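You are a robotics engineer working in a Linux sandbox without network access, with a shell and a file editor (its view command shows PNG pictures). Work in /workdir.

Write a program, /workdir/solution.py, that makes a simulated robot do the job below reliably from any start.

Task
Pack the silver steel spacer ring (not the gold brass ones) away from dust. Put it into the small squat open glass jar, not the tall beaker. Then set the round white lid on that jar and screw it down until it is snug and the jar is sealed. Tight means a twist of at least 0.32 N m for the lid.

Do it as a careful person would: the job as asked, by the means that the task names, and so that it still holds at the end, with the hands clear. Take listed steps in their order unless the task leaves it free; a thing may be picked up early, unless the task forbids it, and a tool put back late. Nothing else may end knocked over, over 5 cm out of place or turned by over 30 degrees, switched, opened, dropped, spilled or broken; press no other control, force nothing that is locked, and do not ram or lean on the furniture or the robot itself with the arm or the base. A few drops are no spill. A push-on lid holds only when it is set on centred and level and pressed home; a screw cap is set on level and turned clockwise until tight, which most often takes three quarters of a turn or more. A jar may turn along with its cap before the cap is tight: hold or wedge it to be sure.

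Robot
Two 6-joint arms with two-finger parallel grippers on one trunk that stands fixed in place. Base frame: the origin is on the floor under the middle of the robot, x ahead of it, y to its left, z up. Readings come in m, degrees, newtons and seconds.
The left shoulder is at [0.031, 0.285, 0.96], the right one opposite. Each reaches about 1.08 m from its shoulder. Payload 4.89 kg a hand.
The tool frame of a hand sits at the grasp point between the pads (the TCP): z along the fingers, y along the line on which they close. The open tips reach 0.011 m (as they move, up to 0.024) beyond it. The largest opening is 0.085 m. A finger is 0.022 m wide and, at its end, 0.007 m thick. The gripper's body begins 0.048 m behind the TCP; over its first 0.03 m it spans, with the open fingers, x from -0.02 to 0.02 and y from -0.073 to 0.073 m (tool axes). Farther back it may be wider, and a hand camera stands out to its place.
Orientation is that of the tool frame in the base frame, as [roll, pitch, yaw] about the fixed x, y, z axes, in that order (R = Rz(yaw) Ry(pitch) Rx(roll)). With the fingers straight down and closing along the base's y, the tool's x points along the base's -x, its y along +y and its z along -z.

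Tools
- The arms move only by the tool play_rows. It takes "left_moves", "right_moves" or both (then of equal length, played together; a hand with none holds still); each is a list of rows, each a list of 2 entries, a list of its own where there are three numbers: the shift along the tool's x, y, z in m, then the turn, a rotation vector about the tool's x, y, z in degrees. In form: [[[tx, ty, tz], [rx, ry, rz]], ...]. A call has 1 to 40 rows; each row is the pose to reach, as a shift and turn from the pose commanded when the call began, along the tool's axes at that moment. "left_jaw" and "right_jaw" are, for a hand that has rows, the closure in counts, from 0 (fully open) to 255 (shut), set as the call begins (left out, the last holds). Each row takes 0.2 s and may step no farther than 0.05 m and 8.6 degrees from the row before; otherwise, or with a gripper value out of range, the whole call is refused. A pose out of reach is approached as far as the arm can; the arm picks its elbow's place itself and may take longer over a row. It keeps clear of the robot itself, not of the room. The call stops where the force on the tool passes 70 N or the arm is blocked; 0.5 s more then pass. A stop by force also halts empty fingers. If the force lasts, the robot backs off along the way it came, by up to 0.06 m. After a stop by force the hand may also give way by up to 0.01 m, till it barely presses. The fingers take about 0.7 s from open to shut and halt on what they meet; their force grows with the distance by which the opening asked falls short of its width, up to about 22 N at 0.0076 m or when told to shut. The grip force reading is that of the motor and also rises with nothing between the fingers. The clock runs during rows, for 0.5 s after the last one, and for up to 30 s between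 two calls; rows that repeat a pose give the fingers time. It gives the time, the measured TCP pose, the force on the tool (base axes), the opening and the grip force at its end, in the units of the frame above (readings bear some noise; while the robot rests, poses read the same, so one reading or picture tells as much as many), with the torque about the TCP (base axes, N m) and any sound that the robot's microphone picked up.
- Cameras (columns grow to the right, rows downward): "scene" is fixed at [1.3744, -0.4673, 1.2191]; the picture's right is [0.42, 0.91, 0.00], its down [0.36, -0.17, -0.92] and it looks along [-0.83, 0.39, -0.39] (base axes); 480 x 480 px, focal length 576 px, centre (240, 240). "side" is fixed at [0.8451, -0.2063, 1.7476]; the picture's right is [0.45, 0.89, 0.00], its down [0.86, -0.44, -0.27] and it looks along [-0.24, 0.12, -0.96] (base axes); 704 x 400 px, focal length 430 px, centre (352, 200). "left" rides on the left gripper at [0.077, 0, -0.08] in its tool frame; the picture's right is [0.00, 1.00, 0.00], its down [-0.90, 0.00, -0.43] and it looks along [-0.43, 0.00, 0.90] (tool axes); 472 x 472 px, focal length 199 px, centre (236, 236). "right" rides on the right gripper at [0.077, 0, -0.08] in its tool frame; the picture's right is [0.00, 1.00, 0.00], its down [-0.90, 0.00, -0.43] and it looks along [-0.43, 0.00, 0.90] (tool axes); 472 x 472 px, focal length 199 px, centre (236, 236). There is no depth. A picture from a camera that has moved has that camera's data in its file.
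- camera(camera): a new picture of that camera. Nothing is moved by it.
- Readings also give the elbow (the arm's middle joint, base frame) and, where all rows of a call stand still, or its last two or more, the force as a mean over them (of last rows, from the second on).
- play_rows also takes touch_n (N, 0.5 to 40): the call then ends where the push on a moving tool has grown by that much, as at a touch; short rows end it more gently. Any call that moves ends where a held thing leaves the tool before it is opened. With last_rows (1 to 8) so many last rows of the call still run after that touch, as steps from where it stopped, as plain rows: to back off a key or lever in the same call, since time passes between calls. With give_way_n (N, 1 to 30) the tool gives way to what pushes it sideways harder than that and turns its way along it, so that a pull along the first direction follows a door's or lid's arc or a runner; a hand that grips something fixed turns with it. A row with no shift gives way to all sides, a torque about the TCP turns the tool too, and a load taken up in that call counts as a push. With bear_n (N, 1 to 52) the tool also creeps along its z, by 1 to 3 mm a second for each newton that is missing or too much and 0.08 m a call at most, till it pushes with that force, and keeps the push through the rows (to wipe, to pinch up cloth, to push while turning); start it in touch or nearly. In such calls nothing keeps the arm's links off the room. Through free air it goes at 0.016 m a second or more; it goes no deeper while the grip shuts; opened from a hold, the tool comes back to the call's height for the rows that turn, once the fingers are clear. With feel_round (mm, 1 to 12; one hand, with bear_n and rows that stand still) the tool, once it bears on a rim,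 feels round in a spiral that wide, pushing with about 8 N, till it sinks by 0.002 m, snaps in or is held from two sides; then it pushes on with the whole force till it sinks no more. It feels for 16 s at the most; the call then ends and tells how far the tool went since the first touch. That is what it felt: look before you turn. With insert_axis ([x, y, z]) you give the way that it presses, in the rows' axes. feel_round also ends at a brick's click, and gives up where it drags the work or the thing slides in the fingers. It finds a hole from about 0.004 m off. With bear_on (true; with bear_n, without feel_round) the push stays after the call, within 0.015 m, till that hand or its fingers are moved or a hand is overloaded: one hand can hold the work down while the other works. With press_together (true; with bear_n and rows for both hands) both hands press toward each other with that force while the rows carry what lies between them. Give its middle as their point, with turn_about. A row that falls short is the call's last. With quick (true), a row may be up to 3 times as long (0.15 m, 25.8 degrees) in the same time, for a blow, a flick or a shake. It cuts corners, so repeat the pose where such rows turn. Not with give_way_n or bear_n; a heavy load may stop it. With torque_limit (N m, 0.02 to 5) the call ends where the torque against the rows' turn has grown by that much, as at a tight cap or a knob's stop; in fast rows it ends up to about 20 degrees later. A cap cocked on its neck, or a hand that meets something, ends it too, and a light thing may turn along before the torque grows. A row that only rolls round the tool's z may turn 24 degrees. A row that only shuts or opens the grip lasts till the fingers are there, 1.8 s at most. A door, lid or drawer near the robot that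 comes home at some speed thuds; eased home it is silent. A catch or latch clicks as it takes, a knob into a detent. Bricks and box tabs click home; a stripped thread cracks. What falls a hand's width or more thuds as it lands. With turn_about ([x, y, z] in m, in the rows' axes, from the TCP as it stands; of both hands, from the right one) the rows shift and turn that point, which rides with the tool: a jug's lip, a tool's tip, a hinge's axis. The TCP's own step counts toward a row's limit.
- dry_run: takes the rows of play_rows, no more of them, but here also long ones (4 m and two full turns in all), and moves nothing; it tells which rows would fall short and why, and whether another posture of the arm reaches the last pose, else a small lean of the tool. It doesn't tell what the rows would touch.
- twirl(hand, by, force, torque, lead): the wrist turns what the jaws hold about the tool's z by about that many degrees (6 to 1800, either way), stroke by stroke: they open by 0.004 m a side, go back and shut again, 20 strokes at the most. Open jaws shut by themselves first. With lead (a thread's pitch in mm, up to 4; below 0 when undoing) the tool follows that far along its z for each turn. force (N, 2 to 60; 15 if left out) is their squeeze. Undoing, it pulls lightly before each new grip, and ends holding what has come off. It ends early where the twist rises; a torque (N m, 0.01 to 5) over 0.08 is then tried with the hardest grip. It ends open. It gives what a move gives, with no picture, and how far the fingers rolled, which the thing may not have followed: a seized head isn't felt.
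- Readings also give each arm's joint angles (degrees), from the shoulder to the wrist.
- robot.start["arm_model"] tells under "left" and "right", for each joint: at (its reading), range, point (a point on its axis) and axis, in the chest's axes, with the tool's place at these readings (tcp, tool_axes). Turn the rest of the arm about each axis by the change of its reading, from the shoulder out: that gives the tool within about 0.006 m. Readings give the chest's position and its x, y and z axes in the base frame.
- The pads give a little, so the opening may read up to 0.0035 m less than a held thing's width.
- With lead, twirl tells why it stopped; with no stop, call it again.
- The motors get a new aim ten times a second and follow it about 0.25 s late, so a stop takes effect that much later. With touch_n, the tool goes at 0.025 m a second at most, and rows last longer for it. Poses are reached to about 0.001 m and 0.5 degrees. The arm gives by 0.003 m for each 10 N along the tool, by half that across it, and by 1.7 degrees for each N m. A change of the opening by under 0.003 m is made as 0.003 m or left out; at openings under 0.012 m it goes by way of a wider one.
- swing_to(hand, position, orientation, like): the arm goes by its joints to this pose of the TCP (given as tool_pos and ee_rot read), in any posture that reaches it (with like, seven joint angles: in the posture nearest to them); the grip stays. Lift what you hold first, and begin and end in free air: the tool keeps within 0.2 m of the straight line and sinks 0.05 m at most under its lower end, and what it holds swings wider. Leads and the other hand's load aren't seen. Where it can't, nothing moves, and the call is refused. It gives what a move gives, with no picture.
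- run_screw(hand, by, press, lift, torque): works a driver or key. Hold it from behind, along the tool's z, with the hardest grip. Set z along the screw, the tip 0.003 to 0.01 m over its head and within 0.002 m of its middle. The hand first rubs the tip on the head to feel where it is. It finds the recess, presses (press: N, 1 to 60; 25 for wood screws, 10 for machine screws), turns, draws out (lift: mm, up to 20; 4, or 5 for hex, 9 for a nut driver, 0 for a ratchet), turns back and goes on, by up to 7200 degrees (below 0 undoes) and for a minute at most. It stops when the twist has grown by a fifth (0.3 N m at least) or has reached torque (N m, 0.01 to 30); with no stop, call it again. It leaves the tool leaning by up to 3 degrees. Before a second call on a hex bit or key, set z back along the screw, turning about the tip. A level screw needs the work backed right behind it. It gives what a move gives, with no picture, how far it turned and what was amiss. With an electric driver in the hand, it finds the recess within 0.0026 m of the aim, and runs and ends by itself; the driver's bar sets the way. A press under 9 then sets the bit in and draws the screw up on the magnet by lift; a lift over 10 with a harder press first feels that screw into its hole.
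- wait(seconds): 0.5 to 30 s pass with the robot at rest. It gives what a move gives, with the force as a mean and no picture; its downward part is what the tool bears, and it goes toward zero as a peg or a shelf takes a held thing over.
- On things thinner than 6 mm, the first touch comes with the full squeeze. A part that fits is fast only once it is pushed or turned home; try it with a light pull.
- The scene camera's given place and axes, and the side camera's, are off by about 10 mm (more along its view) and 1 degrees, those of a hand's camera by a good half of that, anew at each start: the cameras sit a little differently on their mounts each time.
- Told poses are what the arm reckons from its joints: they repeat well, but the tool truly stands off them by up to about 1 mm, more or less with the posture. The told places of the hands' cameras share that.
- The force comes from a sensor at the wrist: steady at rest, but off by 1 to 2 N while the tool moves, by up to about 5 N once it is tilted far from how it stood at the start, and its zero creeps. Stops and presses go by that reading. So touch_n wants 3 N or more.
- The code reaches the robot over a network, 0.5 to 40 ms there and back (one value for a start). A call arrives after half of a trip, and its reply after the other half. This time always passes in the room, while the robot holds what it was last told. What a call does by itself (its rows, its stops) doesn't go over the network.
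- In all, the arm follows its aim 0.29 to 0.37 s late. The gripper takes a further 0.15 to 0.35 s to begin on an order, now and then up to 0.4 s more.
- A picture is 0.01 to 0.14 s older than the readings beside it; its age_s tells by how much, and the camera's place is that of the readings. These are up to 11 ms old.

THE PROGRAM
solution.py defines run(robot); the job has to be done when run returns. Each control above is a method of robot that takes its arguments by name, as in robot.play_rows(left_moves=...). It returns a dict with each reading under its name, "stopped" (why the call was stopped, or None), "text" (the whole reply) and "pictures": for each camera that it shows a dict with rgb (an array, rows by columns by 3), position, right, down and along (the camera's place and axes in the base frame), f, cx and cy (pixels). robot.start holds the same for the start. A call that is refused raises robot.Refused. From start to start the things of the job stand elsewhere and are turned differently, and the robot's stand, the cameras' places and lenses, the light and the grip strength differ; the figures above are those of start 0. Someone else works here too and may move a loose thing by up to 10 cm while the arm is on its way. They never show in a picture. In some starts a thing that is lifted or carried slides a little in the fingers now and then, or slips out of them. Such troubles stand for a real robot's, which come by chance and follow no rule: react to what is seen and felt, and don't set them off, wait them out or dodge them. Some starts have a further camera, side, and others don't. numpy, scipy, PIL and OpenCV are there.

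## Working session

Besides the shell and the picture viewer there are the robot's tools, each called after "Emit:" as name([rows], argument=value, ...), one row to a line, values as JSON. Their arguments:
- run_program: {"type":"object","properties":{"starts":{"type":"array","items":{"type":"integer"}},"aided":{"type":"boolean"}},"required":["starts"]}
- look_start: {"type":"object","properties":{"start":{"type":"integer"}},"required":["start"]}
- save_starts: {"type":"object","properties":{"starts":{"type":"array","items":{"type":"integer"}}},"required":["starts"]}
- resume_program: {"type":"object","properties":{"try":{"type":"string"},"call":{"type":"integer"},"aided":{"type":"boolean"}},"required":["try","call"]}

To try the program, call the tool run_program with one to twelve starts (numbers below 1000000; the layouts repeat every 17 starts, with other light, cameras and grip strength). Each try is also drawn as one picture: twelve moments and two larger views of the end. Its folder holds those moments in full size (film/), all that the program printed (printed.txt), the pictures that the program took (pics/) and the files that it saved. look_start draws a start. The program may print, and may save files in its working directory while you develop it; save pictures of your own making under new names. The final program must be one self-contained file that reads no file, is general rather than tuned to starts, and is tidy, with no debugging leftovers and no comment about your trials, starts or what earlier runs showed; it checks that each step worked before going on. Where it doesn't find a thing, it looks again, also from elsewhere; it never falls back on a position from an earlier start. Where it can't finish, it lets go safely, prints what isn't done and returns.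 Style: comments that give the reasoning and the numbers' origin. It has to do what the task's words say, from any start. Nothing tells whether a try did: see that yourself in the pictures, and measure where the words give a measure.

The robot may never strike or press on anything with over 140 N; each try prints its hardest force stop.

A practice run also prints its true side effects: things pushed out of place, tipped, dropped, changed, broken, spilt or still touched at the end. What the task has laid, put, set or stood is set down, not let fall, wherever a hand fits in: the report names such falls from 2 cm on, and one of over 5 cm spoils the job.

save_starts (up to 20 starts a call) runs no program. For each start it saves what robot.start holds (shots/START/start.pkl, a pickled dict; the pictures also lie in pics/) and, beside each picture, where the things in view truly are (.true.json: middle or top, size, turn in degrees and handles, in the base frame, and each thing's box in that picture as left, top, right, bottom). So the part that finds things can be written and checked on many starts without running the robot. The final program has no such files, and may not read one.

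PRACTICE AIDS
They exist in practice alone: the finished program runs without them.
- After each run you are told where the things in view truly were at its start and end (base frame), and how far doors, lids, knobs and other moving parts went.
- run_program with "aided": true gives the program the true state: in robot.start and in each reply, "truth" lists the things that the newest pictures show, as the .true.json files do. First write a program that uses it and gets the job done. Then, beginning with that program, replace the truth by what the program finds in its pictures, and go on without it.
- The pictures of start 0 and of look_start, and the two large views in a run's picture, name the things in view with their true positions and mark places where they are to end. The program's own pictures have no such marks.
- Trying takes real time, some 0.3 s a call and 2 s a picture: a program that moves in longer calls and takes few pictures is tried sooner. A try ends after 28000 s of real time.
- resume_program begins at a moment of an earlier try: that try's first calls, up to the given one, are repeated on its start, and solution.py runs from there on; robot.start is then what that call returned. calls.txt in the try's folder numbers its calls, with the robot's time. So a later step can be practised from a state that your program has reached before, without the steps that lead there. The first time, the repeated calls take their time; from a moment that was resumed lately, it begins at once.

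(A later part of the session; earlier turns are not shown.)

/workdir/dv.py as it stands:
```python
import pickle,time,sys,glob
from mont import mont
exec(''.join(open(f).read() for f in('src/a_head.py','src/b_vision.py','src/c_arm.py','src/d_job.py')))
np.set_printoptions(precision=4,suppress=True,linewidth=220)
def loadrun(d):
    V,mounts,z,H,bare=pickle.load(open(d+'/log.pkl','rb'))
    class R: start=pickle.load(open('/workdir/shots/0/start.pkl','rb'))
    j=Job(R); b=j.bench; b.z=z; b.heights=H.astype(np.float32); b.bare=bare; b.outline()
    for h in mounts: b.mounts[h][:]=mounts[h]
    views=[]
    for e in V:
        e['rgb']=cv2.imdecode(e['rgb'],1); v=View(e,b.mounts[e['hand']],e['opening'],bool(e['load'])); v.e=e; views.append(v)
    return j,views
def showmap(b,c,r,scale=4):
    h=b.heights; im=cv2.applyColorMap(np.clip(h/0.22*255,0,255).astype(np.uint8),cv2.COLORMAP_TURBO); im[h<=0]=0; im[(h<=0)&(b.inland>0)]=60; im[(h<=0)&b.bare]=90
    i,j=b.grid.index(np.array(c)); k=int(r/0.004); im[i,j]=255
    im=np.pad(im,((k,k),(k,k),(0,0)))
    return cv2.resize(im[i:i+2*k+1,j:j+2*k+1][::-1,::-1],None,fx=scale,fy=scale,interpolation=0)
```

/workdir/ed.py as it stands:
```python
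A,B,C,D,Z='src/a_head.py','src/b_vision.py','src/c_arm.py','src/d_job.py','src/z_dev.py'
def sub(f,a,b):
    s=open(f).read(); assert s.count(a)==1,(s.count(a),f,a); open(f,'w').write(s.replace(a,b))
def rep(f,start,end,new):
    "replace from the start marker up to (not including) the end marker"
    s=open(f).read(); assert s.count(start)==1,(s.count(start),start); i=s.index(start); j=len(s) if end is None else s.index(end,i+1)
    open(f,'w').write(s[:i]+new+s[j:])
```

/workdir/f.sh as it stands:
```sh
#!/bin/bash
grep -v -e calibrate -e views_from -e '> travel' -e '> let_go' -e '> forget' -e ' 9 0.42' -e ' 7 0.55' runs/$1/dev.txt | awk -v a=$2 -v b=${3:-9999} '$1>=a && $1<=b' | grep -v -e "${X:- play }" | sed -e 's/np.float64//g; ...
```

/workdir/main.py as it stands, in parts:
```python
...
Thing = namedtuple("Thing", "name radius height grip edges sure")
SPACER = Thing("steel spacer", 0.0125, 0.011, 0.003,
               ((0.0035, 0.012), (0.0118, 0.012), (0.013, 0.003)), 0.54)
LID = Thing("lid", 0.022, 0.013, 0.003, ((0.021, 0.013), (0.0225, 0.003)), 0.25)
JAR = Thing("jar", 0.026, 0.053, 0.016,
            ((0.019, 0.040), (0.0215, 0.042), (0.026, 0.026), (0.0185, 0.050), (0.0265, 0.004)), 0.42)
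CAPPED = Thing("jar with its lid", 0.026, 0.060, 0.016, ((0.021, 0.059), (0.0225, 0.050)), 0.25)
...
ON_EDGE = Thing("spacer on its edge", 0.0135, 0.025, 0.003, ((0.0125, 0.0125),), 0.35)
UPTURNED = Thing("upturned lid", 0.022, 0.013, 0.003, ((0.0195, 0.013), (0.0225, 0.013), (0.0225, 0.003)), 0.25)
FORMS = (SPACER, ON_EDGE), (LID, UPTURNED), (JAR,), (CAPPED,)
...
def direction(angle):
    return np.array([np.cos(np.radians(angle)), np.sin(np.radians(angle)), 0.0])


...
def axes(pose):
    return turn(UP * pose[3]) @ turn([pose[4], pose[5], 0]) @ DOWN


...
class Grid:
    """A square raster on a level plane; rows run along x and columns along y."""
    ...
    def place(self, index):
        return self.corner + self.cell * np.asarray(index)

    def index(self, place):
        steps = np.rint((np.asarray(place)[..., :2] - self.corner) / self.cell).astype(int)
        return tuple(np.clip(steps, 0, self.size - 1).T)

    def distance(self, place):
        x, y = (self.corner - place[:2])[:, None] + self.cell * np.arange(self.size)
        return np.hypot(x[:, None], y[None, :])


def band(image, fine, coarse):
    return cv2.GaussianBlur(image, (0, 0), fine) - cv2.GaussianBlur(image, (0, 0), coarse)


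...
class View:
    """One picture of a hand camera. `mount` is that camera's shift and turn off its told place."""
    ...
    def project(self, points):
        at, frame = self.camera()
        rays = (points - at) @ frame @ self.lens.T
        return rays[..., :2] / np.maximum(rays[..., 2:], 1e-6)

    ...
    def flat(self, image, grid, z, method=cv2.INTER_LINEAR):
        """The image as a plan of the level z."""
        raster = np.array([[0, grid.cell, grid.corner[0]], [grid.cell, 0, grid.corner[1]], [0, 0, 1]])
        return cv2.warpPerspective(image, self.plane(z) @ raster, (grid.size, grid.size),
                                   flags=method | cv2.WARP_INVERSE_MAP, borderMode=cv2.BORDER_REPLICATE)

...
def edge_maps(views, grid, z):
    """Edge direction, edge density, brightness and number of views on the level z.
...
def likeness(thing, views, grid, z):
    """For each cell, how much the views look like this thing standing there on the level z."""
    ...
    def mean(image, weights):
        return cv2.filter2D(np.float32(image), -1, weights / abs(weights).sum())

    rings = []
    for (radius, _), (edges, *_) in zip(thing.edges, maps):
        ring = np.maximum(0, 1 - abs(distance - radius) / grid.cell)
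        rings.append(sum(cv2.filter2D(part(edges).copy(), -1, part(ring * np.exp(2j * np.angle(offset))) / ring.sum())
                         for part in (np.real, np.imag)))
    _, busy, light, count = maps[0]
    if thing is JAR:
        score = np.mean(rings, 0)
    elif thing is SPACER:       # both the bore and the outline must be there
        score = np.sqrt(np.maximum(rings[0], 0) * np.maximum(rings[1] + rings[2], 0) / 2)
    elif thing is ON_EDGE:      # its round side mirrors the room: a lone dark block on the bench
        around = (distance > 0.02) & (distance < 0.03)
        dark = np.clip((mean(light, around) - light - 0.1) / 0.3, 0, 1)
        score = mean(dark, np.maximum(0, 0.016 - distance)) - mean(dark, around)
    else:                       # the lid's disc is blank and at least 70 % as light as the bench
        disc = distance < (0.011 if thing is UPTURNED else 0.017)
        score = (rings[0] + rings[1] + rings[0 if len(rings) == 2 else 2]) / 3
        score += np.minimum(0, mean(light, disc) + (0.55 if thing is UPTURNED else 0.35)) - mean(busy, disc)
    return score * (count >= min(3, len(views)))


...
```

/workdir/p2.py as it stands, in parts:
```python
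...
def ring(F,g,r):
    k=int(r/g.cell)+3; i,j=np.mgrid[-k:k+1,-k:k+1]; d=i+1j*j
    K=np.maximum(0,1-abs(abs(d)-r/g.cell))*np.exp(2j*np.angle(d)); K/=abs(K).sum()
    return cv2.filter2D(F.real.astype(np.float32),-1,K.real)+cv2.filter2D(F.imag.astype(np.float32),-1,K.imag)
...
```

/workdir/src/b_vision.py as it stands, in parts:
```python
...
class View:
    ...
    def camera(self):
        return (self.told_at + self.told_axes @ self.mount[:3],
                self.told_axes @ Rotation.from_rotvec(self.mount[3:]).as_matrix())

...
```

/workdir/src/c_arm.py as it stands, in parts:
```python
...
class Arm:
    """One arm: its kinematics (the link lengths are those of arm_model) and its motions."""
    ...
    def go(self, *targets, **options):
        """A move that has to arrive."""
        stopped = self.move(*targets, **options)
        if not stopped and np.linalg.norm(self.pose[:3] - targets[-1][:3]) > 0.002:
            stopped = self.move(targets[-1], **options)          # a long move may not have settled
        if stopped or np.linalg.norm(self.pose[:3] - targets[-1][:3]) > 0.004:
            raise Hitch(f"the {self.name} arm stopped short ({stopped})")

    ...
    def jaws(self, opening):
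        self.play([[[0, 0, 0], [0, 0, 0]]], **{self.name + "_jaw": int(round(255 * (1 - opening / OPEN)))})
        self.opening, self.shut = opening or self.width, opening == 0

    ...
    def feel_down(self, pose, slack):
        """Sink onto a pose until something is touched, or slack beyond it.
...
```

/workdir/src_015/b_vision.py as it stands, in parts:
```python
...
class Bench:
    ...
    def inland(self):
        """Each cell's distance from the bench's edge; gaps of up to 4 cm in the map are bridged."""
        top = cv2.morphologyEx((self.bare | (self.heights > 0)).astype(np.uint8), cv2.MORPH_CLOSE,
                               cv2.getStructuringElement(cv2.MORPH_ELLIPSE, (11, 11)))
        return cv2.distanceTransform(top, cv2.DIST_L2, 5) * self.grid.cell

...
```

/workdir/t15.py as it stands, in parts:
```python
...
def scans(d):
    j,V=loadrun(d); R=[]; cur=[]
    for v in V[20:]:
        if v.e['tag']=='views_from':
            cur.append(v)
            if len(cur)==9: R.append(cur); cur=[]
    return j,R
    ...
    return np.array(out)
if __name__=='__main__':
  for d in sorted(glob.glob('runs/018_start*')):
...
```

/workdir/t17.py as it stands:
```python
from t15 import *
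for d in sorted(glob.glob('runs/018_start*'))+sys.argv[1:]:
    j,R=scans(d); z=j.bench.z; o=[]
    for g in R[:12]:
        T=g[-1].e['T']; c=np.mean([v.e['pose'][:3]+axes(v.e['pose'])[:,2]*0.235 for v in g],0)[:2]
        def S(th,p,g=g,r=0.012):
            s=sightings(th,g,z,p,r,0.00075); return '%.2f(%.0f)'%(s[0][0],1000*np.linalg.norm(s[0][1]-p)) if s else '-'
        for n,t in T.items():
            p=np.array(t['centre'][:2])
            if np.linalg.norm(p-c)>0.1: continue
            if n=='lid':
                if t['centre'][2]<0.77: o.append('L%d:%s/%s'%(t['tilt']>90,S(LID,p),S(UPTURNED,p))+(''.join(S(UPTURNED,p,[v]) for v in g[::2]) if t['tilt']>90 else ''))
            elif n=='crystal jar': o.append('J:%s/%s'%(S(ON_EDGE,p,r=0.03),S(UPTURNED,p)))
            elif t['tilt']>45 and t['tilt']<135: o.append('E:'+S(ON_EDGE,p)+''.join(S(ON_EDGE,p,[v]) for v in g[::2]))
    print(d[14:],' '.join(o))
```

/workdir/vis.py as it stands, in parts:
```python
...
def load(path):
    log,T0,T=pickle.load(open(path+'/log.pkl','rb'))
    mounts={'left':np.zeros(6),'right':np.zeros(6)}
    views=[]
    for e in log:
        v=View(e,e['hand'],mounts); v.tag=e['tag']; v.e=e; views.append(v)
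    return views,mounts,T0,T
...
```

```bash
cd /workdir && for d in runs/018_start*; do echo $d $(grep END $d/dev.txt | cut -c1-140); done; cat src/a_head.py src/b_vision.py src/c_arm.py > solution.py && cat >> solution.py <<'E'
import pickle
def run(robot):
    st=dict(pickle.load(open('/workdir/shots/4/start.pkl','rb'))); st.update(robot.start); robot.start=st
    a=Arm(robot,'right')
    def look(tag):
        r=robot.camera(camera="scene")
        print(tag,a.width,[(t['centre'],t['yaw']) for t in r.get('truth') or [] if 'jar' in t['name']])
    for z in (0.99,0.87):
        a.go(np.r_[0.7922,-0.0354,z,75.97,0,0]); look(z)
    a.jaws(0.07)
    a.go(np.r_[0.842,-0.037,0.87,75.97,0,0]); a.go(np.r_[0.842,-0.037,0.7965,75.97,0,0],step=0.01); a.jaws(0); look('g')
    a.go(np.r_[0.842,-0.037,0.806,75.97,0,0],np.r_[0.80,0.035,0.806,25.97,0,0],step=0.02); a.feel_down(np.r_[0.80,0.035,0.7965,25.97,0,0],0.003); a.jaws(0.07); look('p')
    a.go(np.r_[0.80,0.035,0.9,25.97,0,0]); look('u')
E
```

```text
runs/018_start1 607.6 END cer [0.893 0.175 0.769] y172 t0 jar [0.895 0.172 0.786] y-153 t0 lid [0.895 0.172 0.81 ] y16 t0 real 1205.2215070724487 cpu 90.68
runs/018_start10 663.2 END cer [0.769 0.039 0.773] y145 t90 jar [0.798 0.199 0.786] y-177 t0 lid [0.9 0.03 0.766] y-90 t0 real 1547.1298456192017 cpu 214
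runs/018_start11 878.0 END cer [0.984 0.341 0.769] y74 t0 jar [0.986 0.333 0.786] y-132 t0 lid [0.986 0.333 0.81 ] y24 t0 real 1660.9935989379883 cpu 160.65
runs/018_start13 606.2 END cer [0.946 0.084 0.769] y-148 t0 jar [0.948 0.084 0.786] y102 t0 lid [0.948 0.084 0.81 ] y4 t0 real 1173.7754282951355 cpu 84.807
runs/018_start2 398.1 END cer [0.802 0.03 0.769] y100 t0 jar [0.803 0.031 0.786] y107 t0 lid [0.803 0.031 0.81 ] y-5 t0 real 802.6713654994965 cpu 51.3202
runs/018_start3 494.8 END cer [ 0.923 -0.12 0.769] y53 t0 jar [ 0.924 -0.121 0.786] y66 t0 lid [ 0.924 -0.121 0.81 ] y-11 t0 real 962.9258322715759 cpu
runs/018_start4 381.5 END cer [0.808 0.024 0.769] y4 t0 jar [0.809 0.023 0.786] y100 t0 lid [0.809 0.023 0.81 ] y16 t0 real 759.6752858161926 cpu 56.403895
runs/018_start5 524.7 END cer [0.243 0.148 0.769] y-45 t0 jar [0.247 0.151 0.786] y133 t0 lid [0.247 0.151 0.81 ] y-3 t0 real 1088.9247725009918 cpu 66.448
runs/018_start6 423.1 END cer [0.806 0.077 0.769] y150 t0 jar [0.806 0.077 0.786] y-141 t0 lid [0.806 0.077 0.81 ] y23 t0 real 873.1917352676392 cpu 63.147
runs/018_start7 421.2 END cer [0.814 0.095 0.769] y-46 t0 jar [0.814 0.095 0.786] y19 t0 lid [0.814 0.095 0.81 ] y20 t0 real 835.2471885681152 cpu 63.31036
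runs/018_start8 553.9 END cer [0.596 0.59 0.769] y-54 t0 jar [0.594 0.589 0.786] y159 t0 lid [0.594 0.589 0.81 ] y50 t0 real 1097.1190342903137 cpu 76.191
runs/018_start9 1528.8 END cer [0.804 0.221 0.769] y-2 t0 jar [0.803 0.221 0.786] y-9 t0 lid [0.783 0.246 0.783] y90 t109 real 2767.757618665695 cpu 333.847
```

Emit:
resume_program(try="019_start4", call=111, aided=true)

```text
start 4: the program ran to its end; ended at 235 s after 16 calls; force stops 0; side effects: none; picture: runs/023_start4/film.png
truly, at the start (base frame, m): steel spacer middle [0.78, -0.084, 0.765], turned -83.0 degrees; crystal jar middle [0.81, 0.025, 0.786], turned 100.0 degrees
truly, at the end (base frame, m): steel spacer middle [0.78, -0.084, 0.765], turned -83.0 degrees; crystal jar middle [0.8, 0.035, 0.786], turned 49.0 degrees; lid middle [0.95, -0.02, 0.766], turned -90.0 degrees; long optical post middle [1.06, 0.03, 0.803], turned -90.0 degrees; short optical post middle [1.06, -0.01, 0.791], turned -90.0 degrees; post rack middle [1.06, -0.03, 0.773], turned -90.0 degrees; thumbscrew middle [1.058, 0.137, 0.775], turned -90.0 degrees; thumbscrew middle [1.082, 0.114, 0.775], turned -90.0 degrees; screw tray middle [1.07, 0.15, 0.771], turned -90.0 degrees; thumbscrew middle [1.058, 0.183, 0.775], turned -90.0 degrees; thumbscrew middle [1.082, 0.16, 0.775], turned -90.0 degrees; upper mirror knob middle [1.067, -0.182, 0.862], turned to 0.0 degrees (shut 0.0, open 120.0); lower mirror knob middle [1.091, -0.158, 0.828], turned to 0.0 degrees (shut 0.0, open 120.0); freshly glued glass cube middle [1.14, 0.07, 0.775], turned -105.0 degrees; wiping sponge middle [1.16, 0.185, 0.776]; lab beaker middle [1.085, 0.34, 0.807], turned -90.0 degrees
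truly, parts that move: upper mirror knob turns from 0 (shut) to 120 (open) degrees: 0 at the start, 0 to 0 on the way, 0 at the end; lower mirror knob turns from 0 (shut) to 120 (open) degrees: 0 at the start, 0 to 0 on the way, 0 at the end
0.99 0.0363 [([0.81, 0.025, 0.786], 100.0)]
0.87 0.0363 [([0.842, -0.037, 0.786], 99.0)]
g 0.0512 [([0.842, -0.037, 0.787], 99.0)]
p 0.0703 [([0.8, 0.035, 0.786], 49.0)]
u 0.0703 [([0.8, 0.035, 0.786], 49.0)]
```

```bash
cd /workdir && cat > t19.py <<'E'
from t15 import *
import pickle as _pk
class Up(_pk.Unpickler):
    def persistent_load(s,k): return None if k[0]=='R' else globals()[k[1]] if k[0]=='C' else [t for t in(SPACER,LID,JAR,CAPPED,ON_EDGE,UPTURNED) if t.name==k[1]][0]
def _ss(v,d):
    v.__dict__.update(d); v.rgb=cv2.imdecode(v.rgb,1); v.mask=cv2.imdecode(v.mask,0); v.grey=np.log(v.rgb.astype(np.float32).mean(2)+12); v.texture=band(v.grey,0.7,2.5)
View.__setstate__=_ss
def state(d,k=2): return Up(open(glob.glob(d+'/state%d_*'%k)[0],'rb')).load()
if __name__=='__main__':
  for d in sorted(glob.glob('runs/019_start*')):
    j,R=scans(d); b=j.bench; z=b.z; o=state(d).bench
    e=lambda g: 45<g[-1].e['T']['steel spacer']['tilt']<135
    k0=[e(g) for g in R].index(True)
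    old=o.views[:20+9*k0]; print(d,k0,len(o.views))
    seen=[]
    for g in R[k0:k0+10]:
        T=g[-1].e['T']; c=np.mean([v.e['pose'][:3]+axes(v.e['pose'])[:,2]*0.235 for v in g],0)[:2]; tp=np.array(T['steel spacer']['centre'][:2])
        G=Grid(c,0.45,0.0015); s=likeness(ON_EDGE,g,G,z); s[G.distance(c)>0.42]=0
        for _ in range(40):
            k=np.unravel_index(s.argmax(),s.shape); v=s[k]; p=G.place(k)
            if v<0.25: break
            s[G.distance(p)<0.03]=0
            g2=Grid(p,0.04,0.002); so=likeness(ON_EDGE,old,g2,z)[g2.distance(p)<0.006].max(); cnt=edge_maps(old,g2,z)[3][20,20]
            D=b.grid.distance(p); true=np.linalg.norm(p-tp)<0.012
            wb=o.bare[D<0.016].mean(); wh=(o.heights[D<0.02]>0).mean(); inl=o.inland[o.grid.index(p)]
            if true or (wh<0.3 and inl>0): seen.append((true,v,p,np.linalg.norm(p-c),so,cnt,wb,wh,inl,np.percentile(b.heights[D<0.009],75),(b.heights[(D>0.024)&(D<0.034)]>0).mean()))
    seen.sort(key=lambda r:(-r[0],r[4]/r[1]))
    for r in [r for r in seen if r[0]][:5]+[r for r in seen if not r[0]][:9]: print('  T%d s%.2f %s d%.2f | old %.2f n%d bare %.2f occ %.2f inl %.2f | h %.3f ring %.2f'%r)
E
python3 t19.py
```

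```text
runs/019_start0 4 56Traceback (most recent call last):
  File "/workdir/t19.py", line 27, in <module>
    seen.sort(key=lambda r:(-r[0],r[4]/r[1]))
    ~~~~~~~~~^^^^^^^^^^^^^^^^^^^^^^^^^^^^^^^^
  File "/workdir/t19.py", line 27, in <lambda>
    seen.sort(key=lambda r:(-r[0],r[4]/r[1]))
                            ^^^^^
TypeError: The numpy boolean negative, the `-` operator, is not supported, use the `~` operator or the logical_not function instead.
```

```bash
cd /workdir && sed -i 's/(-r\[0\],/(not r[0],/' t19.py && python3 t19.py
```

```text
runs/019_start0 4 56
  T1 s0.68 [ 0.793  -0.4999] d0.01 | old 0.00 n30 bare 0.94 occ 0.00 inl 0.09 | h 0.023 ring 0.00
  T1 s0.69 [ 0.7926 -0.5006] d0.01 | old 0.00 n30 bare 0.94 occ 0.00 inl 0.09 | h 0.023 ring 0.00
  T1 s0.88 [ 0.794  -0.4946] d0.33 | old 0.00 n30 bare 0.96 occ 0.00 inl 0.10 | h 0.023 ring 0.00
  T0 s0.75 [ 1.1045 -0.2591] d0.32 | old -0.05 n22 bare 0.59 occ 0.03 inl 0.02 | h 0.000 ring 0.10
  T0 s0.42 [1.0289 0.4058] d0.39 | old -0.02 n11 bare 0.98 occ 0.23 inl 0.02 | h 0.194 ring 0.53
  T0 s0.57 [ 1.1075 -0.3761] d0.38 | old -0.02 n22 bare 0.66 occ 0.22 inl 0.02 | h 0.000 ring 0.12
  T0 s0.84 [ 1.0943 -0.2652] d0.17 | old -0.03 n22 bare 0.96 occ 0.03 inl 0.03 | h 0.000 ring 0.15
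  T0 s0.59 [ 1.0958 -0.3777] d0.27 | old -0.01 n23 bare 0.96 occ 0.28 inl 0.03 | h 0.000 ring 0.21
  T0 s0.72 [ 1.0874 -0.4578] d0.19 | old -0.00 n21 bare 1.00 occ 0.04 inl 0.02 | h 0.000 ring 0.27
  T0 s0.25 [0.8195 0.0964] d0.26 | old -0.00 n34 bare 0.94 occ 0.00 inl 0.12 | h 0.000 ring 0.00
  T0 s0.27 [ 0.784  -0.1729] d0.33 | old 0.00 n43 bare 0.65 occ 0.00 inl 0.08 | h 0.000 ring 0.00
  T0 s0.30 [ 0.8654 -0.1912] d0.39 | old 0.00 n39 bare 0.68 occ 0.00 inl 0.16 | h 0.000 ring 0.00
runs/019_start2 6 74
  T1 s0.87 [ 0.7579 -0.1034] d0.29 | old 0.11 n69 bare 1.00 occ 0.00 inl 0.06 | h 0.027 ring 0.00
  T1 s0.87 [ 0.7575 -0.1035] d0.30 | old 0.11 n69 bare 1.00 occ 0.00 inl 0.06 | h 0.027 ring 0.01
  T1 s0.87 [ 0.7575 -0.103 ] d0.30 | old 0.12 n69 bare 1.00 occ 0.00 inl 0.06 | h 0.027 ring 0.00
  T1 s0.87 [ 0.7575 -0.1027] d0.30 | old 0.13 n69 bare 1.00 occ 0.00 inl 0.06 | h 0.027 ring 0.00
  T1 s0.87 [ 0.7563 -0.1035] d0.30 | old 0.13 n69 bare 1.00 occ 0.00 inl 0.06 | h 0.027 ring 0.01
  T0 s0.37 [ 1.0536 -0.2887] d0.38 | old -0.08 n37 bare 1.00 occ 0.16 inl 0.24 | h 0.000 ring 0.61
  T0 s0.45 [ 0.9786 -0.2677] d0.33 | old -0.06 n44 bare 1.00 occ 0.17 inl 0.28 | h 0.000 ring 0.12
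  T0 s0.46 [0.8895 0.0525] d0.19 | old -0.02 n59 bare 1.00 occ 0.01 inl 0.19 | h 0.000 ring 0.00
  T0 s0.41 [ 1.1256 -0.2032] d0.36 | old -0.01 n35 bare 0.39 occ 0.00 inl 0.16 | h 0.000 ring 0.07
  T0 s0.73 [ 1.1616 -0.1702] d0.37 | old -0.00 n25 bare 0.88 occ 0.00 inl 0.13 | h 0.000 ring 0.00
  T0 s0.74 [ 1.1016 -0.1852] d0.33 | old 0.00 n38 bare 0.98 occ 0.00 inl 0.19 | h 0.000 ring 0.03
  T0 s0.43 [ 0.8145 -0.15  ] d0.39 | old 0.00 n66 bare 1.00 occ 0.00 inl 0.12 | h 0.000 ring 0.00
  T0 s0.45 [ 1.1346 -0.1567] d0.34 | old 0.04 n31 bare 0.51 occ 0.00 inl 0.16 | h 0.000 ring 0.00
  T0 s0.42 [ 1.1148 -0.1093] d0.36 | old 0.04 n36 bare 0.96 occ 0.00 inl 0.18 | h 0.000 ring 0.26
runs/019_start4 3 47
  T1 s0.93 [ 0.7979 -0.1796] d0.22 | old -0.00 n37 bare 1.00 occ 0.00 inl 0.05 | h 0.030 ring 0.00
  T1 s0.62 [ 0.7971 -0.1817] d0.00 | old -0.00 n37 bare 1.00 occ 0.00 inl 0.05 | h 0.032 ring 0.00
  T1 s0.64 [ 0.7962 -0.1827] d0.00 | old -0.00 n37 bare 1.00 occ 0.00 inl 0.05 | h 0.034 ring 0.00
  T1 s0.83 [ 0.799  -0.1848] d0.28 | old 0.00 n37 bare 1.00 occ 0.00 inl 0.05 | h 0.032 ring 0.01
  T1 s0.82 [ 0.8003 -0.1841] d0.28 | old 0.00 n37 bare 1.00 occ 0.00 inl 0.05 | h 0.029 ring 0.01
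  T0 s0.59 [ 1.1407 -0.2616] d0.22 | old -0.09 n11 bare 0.20 occ 0.00 inl 0.00 | h 0.000 ring 0.26
  T0 s0.73 [ 0.8631 -0.0152] d0.18 | old -0.00 n45 bare 0.94 occ 0.00 inl 0.12 | h 0.000 ring 0.00
  T0 s0.74 [ 0.8637 -0.0147] d0.18 | old -0.00 n45 bare 0.94 occ 0.00 inl 0.12 | h 0.000 ring 0.00
  T0 s0.45 [ 1.1965 -0.0438] d0.35 | old -0.00 n14 bare 0.88 occ 0.00 inl 0.10 | h 0.000 ring 0.00
  T0 s0.92 [ 1.3328 -0.1547] d0.36 | old 0.00 n2 bare 0.69 occ 0.00 inl 0.04 | h 0.028 ring 0.37
  T0 s0.75 [ 1.3238 -0.2042] d0.33 | old 0.00 n2 bare 0.66 occ 0.25 inl 0.01 | h 0.108 ring 0.71
  T0 s0.92 [ 1.3315 -0.1552] d0.36 | old 0.00 n2 bare 0.70 occ 0.00 inl 0.04 | h 0.023 ring 0.41
  T0 s0.75 [ 1.324  -0.2032] d0.33 | old 0.00 n2 bare 0.65 occ 0.26 inl 0.01 | h 0.109 ring 0.71
  T0 s0.91 [ 1.3315 -0.1548] d0.36 | old 0.00 n2 bare 0.71 occ 0.00 inl 0.04 | h 0.025 ring 0.40
runs/019_start7 5 65
  T1 s0.68 [ 0.7972 -0.2205] d0.00 | old -0.01 n50 bare 1.00 occ 0.00 inl 0.05 | h 0.027 ring 0.00
  T1 s0.68 [ 0.7981 -0.2207] d0.00 | old -0.01 n50 bare 1.00 occ 0.00 inl 0.05 | h 0.027 ring 0.00
  T1 s0.93 [ 0.7979 -0.2187] d0.25 | old -0.01 n51 bare 1.00 occ 0.00 inl 0.05 | h 0.027 ring 0.00
  T0 s0.48 [0.7516 0.3185] d0.28 | old -0.25 n21 bare 0.84 occ 0.00 inl 0.00 | h 0.000 ring 0.00
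  T0 s0.51 [1.0531 0.0155] d0.37 | old -0.18 n40 bare 0.96 occ 0.14 inl 0.21 | h 0.000 ring 0.36
  T0 s0.53 [1.0501 0.6035] d0.23 | old 0.00 n1 bare 0.31 occ 0.00 inl 0.01 | h 0.000 ring 0.11
  T0 s0.38 [0.8326 0.1075] d0.13 | old 0.01 n44 bare 1.00 occ 0.03 inl 0.08 | h 0.000 ring 0.01
  T0 s0.45 [1.0621 0.309 ] d0.18 | old 0.02 n15 bare 0.76 occ 0.14 inl 0.07 | h 0.098 ring 0.25
  T0 s0.61 [ 1.1671 -0.2027] d0.37 | old 0.05 n22 bare 0.66 occ 0.00 inl 0.01 | h 0.000 ring 0.09
  T0 s0.62 [ 1.1692 -0.204 ] d0.37 | old 0.06 n22 bare 0.62 occ 0.00 inl 0.01 | h 0.000 ring 0.07
  T0 s0.53 [ 0.9421 -0.045 ] d0.21 | old 0.10 n55 bare 1.00 occ 0.01 inl 0.20 | h 0.000 ring 0.00
  T0 s0.59 [ 0.9376 -0.0455] d0.27 | old 0.15 n54 bare 1.00 occ 0.01 inl 0.19 | h 0.000 ring 0.00
```

```bash
cd /workdir && cat > t20.py <<'E'
from t15 import *
T=[]
for d in ['runs/019_start7','runs/019_start4','runs/019_start0','runs/019_start2']:
    j,V=loadrun(d); z=j.bench.z
    W=[v for v in V if 'lid' in v.e['T'] and v.e['T']['lid']['tilt']>170 and np.linalg.norm(v.e['pose'][:2]-v.e['T']['lid']['centre'][:2])<0.12]
    S=[v for v in W if v.e['tag']=='sight'][:1]; Q=[v for v in W if v.e['tag']!='sight'][:9:3]
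    for v in S+Q:
        p=np.array(v.e['T']['lid']['centre'][:2]); u=v.project(np.r_[p,z+0.007]).astype(int); k=45 if v in S else 24
        T.append(cv2.resize(np.pad(v.rgb,((50,50),(50,50),(0,0)))[u[1]+50-k:u[1]+50+k,u[0]+50-k:u[0]+50+k],(200,200),interpolation=cv2.INTER_CUBIC))
    v=S[0]; p=np.array(v.e['T']['lid']['centre'][:2]); G=Grid(p,0.033,0.00033); im=v.flat(v.rgb,G,z+0.013)[:200,:200].copy()
    for r in(0.0195,0.0225): cv2.circle(im,(100,100),int(r/0.00033),(255,0,0),1)
    T.append(im)
im=np.vstack([np.hstack(T[i:i+5]) for i in range(0,20,5)]); cv2.imwrite('v/a.png',im[...,::-1])
E
python3 t20.py
```

```text
Traceback (most recent call last):
  File "/workdir/t20.py", line 10, in <module>
    v=S[0]; p=np.array(v.e['T']['lid']['centre'][:2]); G=Grid(p,0.033,0.00033); im=v.flat(v.rgb,G,z+0.013)[:200,:200].copy()
      ~^^^
IndexError: list index out of range
```

View /workdir/v/a.png

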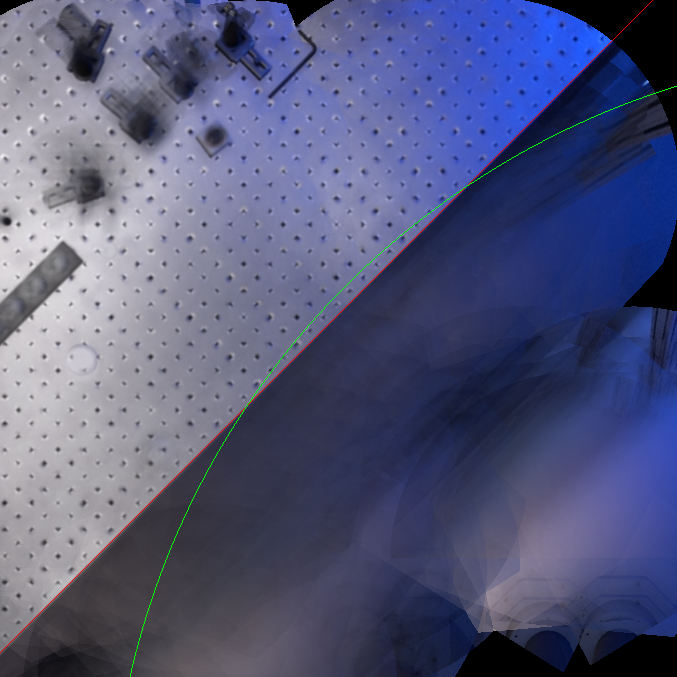

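```bash
cd /workdir && sed -i "s/<0.12\]/<(0.3 if v.e['tag']=='sight' else 0.12)]/" t20.py && python3 t20.py && echo ok
```

```text
Traceback (most recent call last):
  File "/workdir/t20.py", line 10, in <module>
    v=S[0]; p=np.array(v.e['T']['lid']['centre'][:2]); G=Grid(p,0.033,0.00033); im=v.flat(v.rgb,G,z+0.013)[:200,:200].copy()
      ~^^^
IndexError: list index out of range
```

View /workdir/v/a.png

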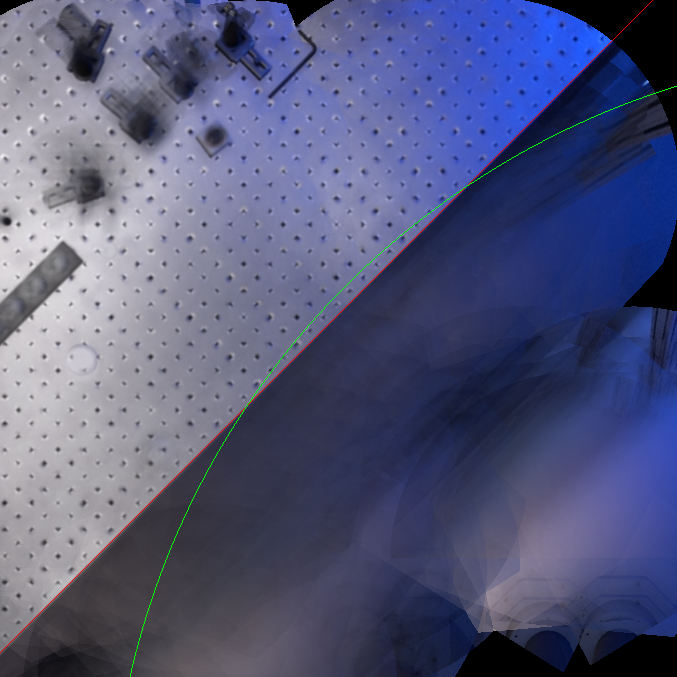

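```bash
cd /workdir && rm v/a.png; for s in 0 2; do echo == $s; W=190 ./f.sh 019_start$s 900 | grep -v -e INHAND -e feel_down | grep -A22 -m1 turn_over | cut -c1-190; done
```

```text
== 0
 992.9 > turn_over
 992.9 > carry upturned lid [ 0.8 -0.18]
 992.9 = plan_carry right [ 0.8179 -0.098  0.785  14.0235 0.  0. ] 0.0174
 992.9 > grasp right upturned lid [ 0.8179 -0.098 0.785 14.0235 0. 0. ]
1010.9 see upturned lid 1 0.008 [0.36 ERR -1.6 0.6]
1012.2 = sight upturned lid [ 0.8174 -0.0984 0.785  14.0235 0.  0. ] cer [ 0.794 -0.5 0.773] y174 t90 jar [0.73 0.132 0.786] y-114 t0 lid [ 0.819 -0.099 0.766] y112 t180
1026.0 > set_down right [ 0.8 -0.18]
1036.9 > release right 0.07
1040.2 > grasp right upturned lid [ 0.7982 -0.1743 0.7873 -72.0239 0. -35. ]
1047.4 see upturned lid 1 0.008 []
1047.4 = sight upturned lid None cer [ 0.794 -0.5 0.773] y174 t90 jar [0.73 0.132 0.786] y-114 t0 lid [ 0.801 -0.18 0.767] y107 t180
1047.4 ! grasp Hitchthe upturned lid has been moved
1047.4 ! turn_over Hitchthe upturned lid has been moved
1047.4 ! cover Hitchthe upturned lid has been moved
1049.5 > cover
1049.5 > scan [ 0.8003 -0.1801]
1074.8 see upturned lid 9 0.01 [0.33 ERR -0.4 1.0]
1074.8 > turn_over
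1074.8 > grasp right upturned lid [ 0.7988 -0.1734 0.7873 -71.9703 0. -35. ]
1096.7 see upturned lid 1 0.008 []
1096.7 = sight upturned lid None cer [ 0.794 -0.5 0.773] y174 t90 jar [0.73 0.132 0.786] y-114 t0 lid [ 0.801 -0.18 0.767] y107 t180
1096.7 ! grasp Hitchthe upturned lid has been moved
1096.7 ! turn_over Hitchthe upturned lid has been moved
== 2
1158.0 > turn_over
1158.0 > carry upturned lid [0.9 0.16]
1158.0 = plan_carry left [ 0.8999 0.03  0.7863 14.1488 0.  -10. ] 0.0156
1158.0 > grasp left upturned lid [ 0.8999 0.03 0.7863 14.1488 0. -10. ]
1179.3 see lid 1 0.008 []
1179.3 = sight upturned lid None cer [ 0.757 -0.1 0.773] y-155 t90 jar [0.801 0.032 0.786] y120 t0 lid [0.9 0.03 0.766] y-90 t0
1179.3 ! grasp Hitchthe upturned lid has been moved
1179.3 ! carry Hitchthe upturned lid has been moved
1179.3 ! turn_over Hitchthe upturned lid has been moved
1181.4 > scan [0.9014 0.0304]
1207.2 see lid 9 0.01 [0.68 ERR 1.4 0.3]
1207.2 > turn_over
1207.2 > carry upturned lid [0.9 0.18]
1207.2 = plan_carry left [ 0.8999 0.0307 0.7863 -15.8578 0.  -10. ] 0.0165
1207.2 > grasp left upturned lid [ 0.8999 0.0307 0.7863 -15.8578 0. -10. ]
1230.6 see lid 1 0.008 [0.43 ERR 1.6 -0.1]
1232.0 = sight upturned lid [ 0.9001 0.0303 0.7863 -15.8578 0.  -10. ] cer [ 0.757 -0.1 0.773] y-155 t90 jar [0.801 0.032 0.786] y120 t0 lid [0.9 0.03 0.766] y-90 t0
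1243.6 > set_down left [0.9 0.18]
1251.1 > release left 0.07
1254.5 > grasp left upturned lid [ 0.9016 0.1857 0.7871 -105.949 0. -35. ]
1261.9 see lid 1 0.008 [0.46 ERR 1.5 -0.1]
1263.7 = sight upturned lid [ 0.901  0.1857 0.7871 -105.949  0.  -35. ] cer [ 0.757 -0.1 0.773] y-155 t90 jar [0.801 0.032 0.786] y120 t0 lid [0.898 0.18 0.766] y-82 t0
1304.3 > cover
```

```bash
cd /workdir && cat > t20.py <<'E'
from t15 import *
T=[]
def crop(v,p,z,k):
    u=v.project(np.r_[p,z+0.007]).astype(int)
    return cv2.resize(np.pad(v.rgb,((50,50),(50,50),(0,0)))[u[1]+50-k:u[1]+50+k,u[0]+50-k:u[0]+50+k],(200,200),interpolation=cv2.INTER_CUBIC)
def plan(v,p,z):
    G=Grid(p,0.033,0.00033); im=v.flat(v.rgb,G,z+0.013)[:200,:200].copy(); im[v.flat(v.mask,G,z+0.013)[:200,:200]==0]//=2
    for a in range(0,360,15):
        for r in(0.0195,0.0225): im[int(100+r/0.00033*np.cos(np.radians(a))),int(100+r/0.00033*np.sin(np.radians(a)))]=(255,0,0)
    return im
for d in ['runs/019_start7','runs/019_start4','runs/019_start0']:
    j,V=loadrun(d); z=j.bench.z
    W=[v for v in V if 'lid' in v.e['T'] and v.e['T']['lid']['tilt']>170 and np.linalg.norm(v.e['pose'][:2]-v.e['T']['lid']['centre'][:2])<0.2]
    S=[v for v in W if v.e['tag']=='sight'][:2]; Q=[v for v in W if v.e['tag']!='sight'][:1]
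    P=lambda v:np.array(v.e['T']['lid']['centre'][:2])
    for v in S: T+=[crop(v,P(v),z,45),plan(v,P(v),z)]
    T.append(crop(Q[0],P(Q[0]),z,24))
j,V=loadrun('runs/019_start2'); z=j.bench.z
for t in(1179.3,1230.6):
    v=min(V,key=lambda v:abs(v.e['t']-t)); T+=[cv2.resize(v.rgb,(200,200)),plan(v,P(v),z)]; print(v.e['pose'],v.e['t'],v.e.get('age_s'))
T.append(T[-1]*0)
im=np.vstack([np.hstack(T[i:i+5]) for i in range(0,20,5)]); cv2.imwrite('v/a.png',im[...,::-1])
E
python3 t20.py
```

```text
[  0.917    0.0352   0.8354  14.0177   0.1979 -10.1   ] 1179.3 0.023
[  0.9182   0.0255   0.8365 -16.2829   0.198   -9.8   ] 1230.6 0.038Traceback (most recent call last):
  File "/workdir/t20.py", line 22, in <module>
    im=np.vstack([np.hstack(T[i:i+5]) for i in range(0,20,5)]); cv2.imwrite('v/a.png',im[...,::-1])
    return _nx.concatenate(arrs, 0, dtype=dtype, casting=casting)
           ~~~~~~~~~~~~~~~^^^^^^^^^^^^^^^^^^^^^^^^^^^^^^^^^^^^^^^
ValueError: all the input array dimensions except for the concatenation axis must match exactly, but along dimension 1, the array at index 0 has size 1000 and the array at index 3 has size 600
```

View /workdir/v/a.png

```text
The path /workdir/v/a.png does not exist. Please provide a valid path.
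```

```bash
cd /workdir && sed -i 's/^T.append(T\[-1\]\*0)/T+=[T[-1]*0]*(20-len(T))/' t20.py && python3 t20.py
```

```text
[  0.917    0.0352   0.8354  14.0177   0.1979 -10.1   ] 1179.3 0.023
[  0.9182   0.0255   0.8365 -16.2829   0.198   -9.8   ] 1230.6 0.038
```

View /workdir/v/a.png

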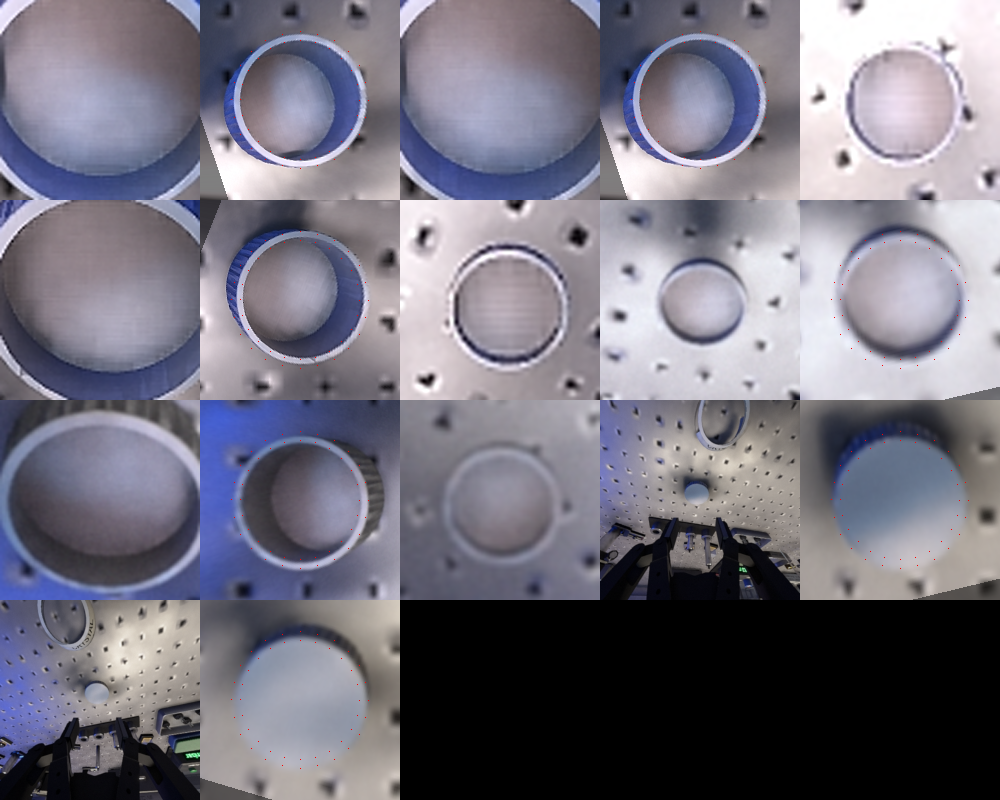

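```bash
cd /workdir && cat > t21.py <<'E'
from t15 import *
def prof(views,p,z,h):
    G=Grid(p,0.035,0.0005); E=edge_maps(views,G,z+h)[0]; best=None
    out=[]
    for r in np.arange(0.017,0.0245,0.0005):
        half=60; off=np.add.outer(np.arange(-half,half+1),1j*np.arange(-half,half+1)); ring=np.maximum(0,1-abs(abs(off)*G.cell-r)/G.cell)
        out.append(sum(cv2.filter2D(part(E).copy(),-1,part(ring*np.exp(2j*np.angle(off)))/ring.sum()) for part in(np.real,np.imag)))
    out=np.array(out); s=(out[4:7].max(0)+out[9:13].max(0))*(G.distance(p)<0.003); i,j=np.unravel_index(s.argmax(),s.shape)
    return np.round(out[:,i,j],2)
print(np.arange(0.017,0.0245,0.0005)*1000)
for d in ['runs/019_start7','runs/019_start4','runs/019_start0']:
    j,V=loadrun(d); z=j.bench.z
    W=[v for v in V if 'lid' in v.e['T'] and v.e['T']['lid']['tilt']>170 and np.linalg.norm(v.e['pose'][:2]-v.e['T']['lid']['centre'][:2])<0.2]
    S=[v for v in W if v.e['tag']=='sight'][:2]; Q=[v for v in W if v.e['tag']!='sight'][:9]
    P=lambda v:np.array(v.e['T']['lid']['centre'][:2])
    for v in S: print('S',prof([v],P(v),z,0.013))
    print('Q',prof(Q,P(Q[0]),z,0.013))
E
python3 t21.py
```

```text
[17.  17.5 18.  18.5 19.  19.5 20.  20.5 21.  21.5 22.  22.5 23.  23.5 24. ]
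S [0.64 0.55 0.47 0.74 0.94 0.99 0.99 0.91 0.71 0.93 0.94 0.84 0.68 0.41 0.1 ]
S [0.59 0.5  0.54 0.78 0.91 0.98 0.99 0.87 0.78 0.86 0.93 0.86 0.7  0.42 0.16]
Q [0.54 0.49 0.51 0.65 0.8  0.89 0.85 0.82 0.85 0.78 0.61 0.47 0.41 0.38 0.34]
S [0.56 0.48 0.39 0.64 0.94 0.98 0.99 0.89 0.73 0.76 0.9  0.84 0.59 0.27 0.14]
Q [0.71 0.63 0.5  0.49 0.69 0.83 0.85 0.82 0.79 0.81 0.74 0.63 0.53 0.51 0.53]
S [0.71 0.64 0.68 0.57 0.5  0.79 0.87 0.83 0.71 0.67 0.85 0.92 0.9  0.83 0.64]
S [0.43 0.44 0.43 0.52 0.83 0.95 0.97 0.87 0.64 0.84 0.94 0.91 0.83 0.59 0.12]
Q [0.43 0.44 0.65 0.81 0.86 0.83 0.8  0.79 0.79 0.76 0.72 0.66 0.57 0.54 0.51]
```

```bash
cd /workdir && cat > p6.py <<'E'
from ed import *
sub(A,'''UPTURNED = Thing("upturned lid", 0.022, 0.013, 0.003, ((0.0195, 0.013), (0.0225, 0.013), (0.0225, 0.003)), 0.25)''',
 '''UPTURNED = Thing("upturned lid", 0.022, 0.013, 0.003, ((0.0197, 0.013), (0.022, 0.013)), 0.5)''')
sub(B,'''    if thing is JAR:
        score = np.mean(rings, 0)''','''    if thing in (JAR, UPTURNED):
        score = np.mean(rings, 0)''')
rep(B,'''    else:                       # the lid's disc is blank''','''    return score * (count''','''    else:                       # the lid's disc is blank
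        disc = distance < 0.017
        score = (2 * rings[0] + rings[1]) / 3 - mean(busy, disc)
        if len(views) > 1:      # out of the hand's shadow, it is at least 70 % as light as the bench
            score += np.minimum(0, mean(light, disc) + 0.35)
''')
E
python3 p6.py; cat > t22.py <<'E'
from t15 import *
rng=np.random.default_rng(0); out={}
for d in sorted(glob.glob('runs/018_start*')+glob.glob('runs/019_start*')+glob.glob('runs/015_start*')):
    try: j,V=loadrun(d)
    except Exception as e: print(d,e); continue
    z=j.bench.z
    for v in V:
        if v.e['tag']!='sight' or 'lid' not in v.e['T'] or (v.e['load'] and v.e['load'][0]=='lid'): continue
        t=v.e['T']['lid']; p=np.array(t['centre'][:2]); th=CAPPED if t['centre'][2]>0.8 else UPTURNED if t['tilt']>170 else LID
        if np.linalg.norm(v.e['pose'][:2]-p)>(0.2 if th is not LID else 0.075) or 10<t['tilt']<170: continue
        def S(p):
            G=Grid(p,0.038,0.0005); s=likeness(th,[v],G,z)*(G.distance(p)<0.008); k=np.unravel_index(s.argmax(),s.shape); return s[k],np.linalg.norm(G.place(k)-p)*1000
        n=th.name+(' flat' if abs(v.e['pose'][5])>60 else '')
        out.setdefault(n,[]).append((*S(p),max(S(p+0.05*direction(a)[:2])[0] for a in(0,90,180,270))))
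for n,r in out.items():
    r=np.array(r); print(n,len(r),'true',np.round(np.sort(r[:,0])[:8],2),'med %.2f'%np.median(r[:,0]),'err',np.round(np.sort(r[:,1])[-4:],1),'false',np.round(np.sort(r[:,2])[-5:],2))
E
python3 t22.py; python3 t17.py runs/019_start0 runs/019_start7 | cut -c1-260 | tail -8
```

```text
lid 29 true [0.   0.04 0.34 0.35 0.38 0.43 0.43 0.46] med 0.52 err [ 2.1  2.1  2.1 53.7] false [-0.   -0.   -0.   -0.    0.02]
jar with its lid 40 true [0.12 0.2  0.26 0.29 0.31 0.37 0.4  0.42] med 0.49 err [2.  2.  2.1 2.5] false [-0. -0. -0. -0. -0.]
jar with its lid flat 12 true [0.43 0.45 0.54 0.58 0.6  0.64 0.66 0.66] med 0.65 err [1.8 2.1 2.7 6.3] false [0.01 0.02 0.03 0.03 0.09]
upturned lid 17 true [0.79 0.82 0.85 0.85 0.87 0.93 0.94 0.95] med 0.95 err [2.  2.1 2.1 3. ] false [0.21 0.22 0.23 0.24 0.48]
4 J:0.73(14)/0.46(5) L0:0.63(1)/-
5 J:0.44(14)/0.51(5) L0:0.73(1)/-
6 J:0.36(21)/- L0:0.49(2)/-
7 J:0.24(22)/- L0:0.60(1)/- J:0.22(24)/-
8 J:0.52(10)/0.50(6) L0:0.69(1)/-
9 J:0.29(19)/- L0:0.72(1)/- L1:-/0.77(1)0.69(1)0.79(1)0.78(2)0.83(1)0.84(1) L1:-/0.76(1)0.76(1)0.76(1)0.78(1)0.78(1)0.64(1) L1:-/0.74(1)0.74(1)0.76(4)0.76(4)0.78(2)0.65(1) J:0.31(18)/- L1:-/0.80(2)0.88(1)0.77(2)0.78(3)0.81(1)0.87(1) J:0.32(19)/-
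0 J:0.15(30)/- L0:0.58(1)/- E:0.66(1)0.52(1)0.76(1)0.51(2)0.64(1)0.52(2) J:0.15(30)/- E:0.68(1)0.50(2)0.63(1)0.52(2)0.76(1)0.55(1)
7 J:0.25(23)/- L0:0.60(1)/- E:0.65(1)0.53(2)0.64(1)0.48(3)0.64(1)0.55(1) E:0.66(1)0.53(2)0.65(1)0.51(3)0.64(1)0.56(1)
```

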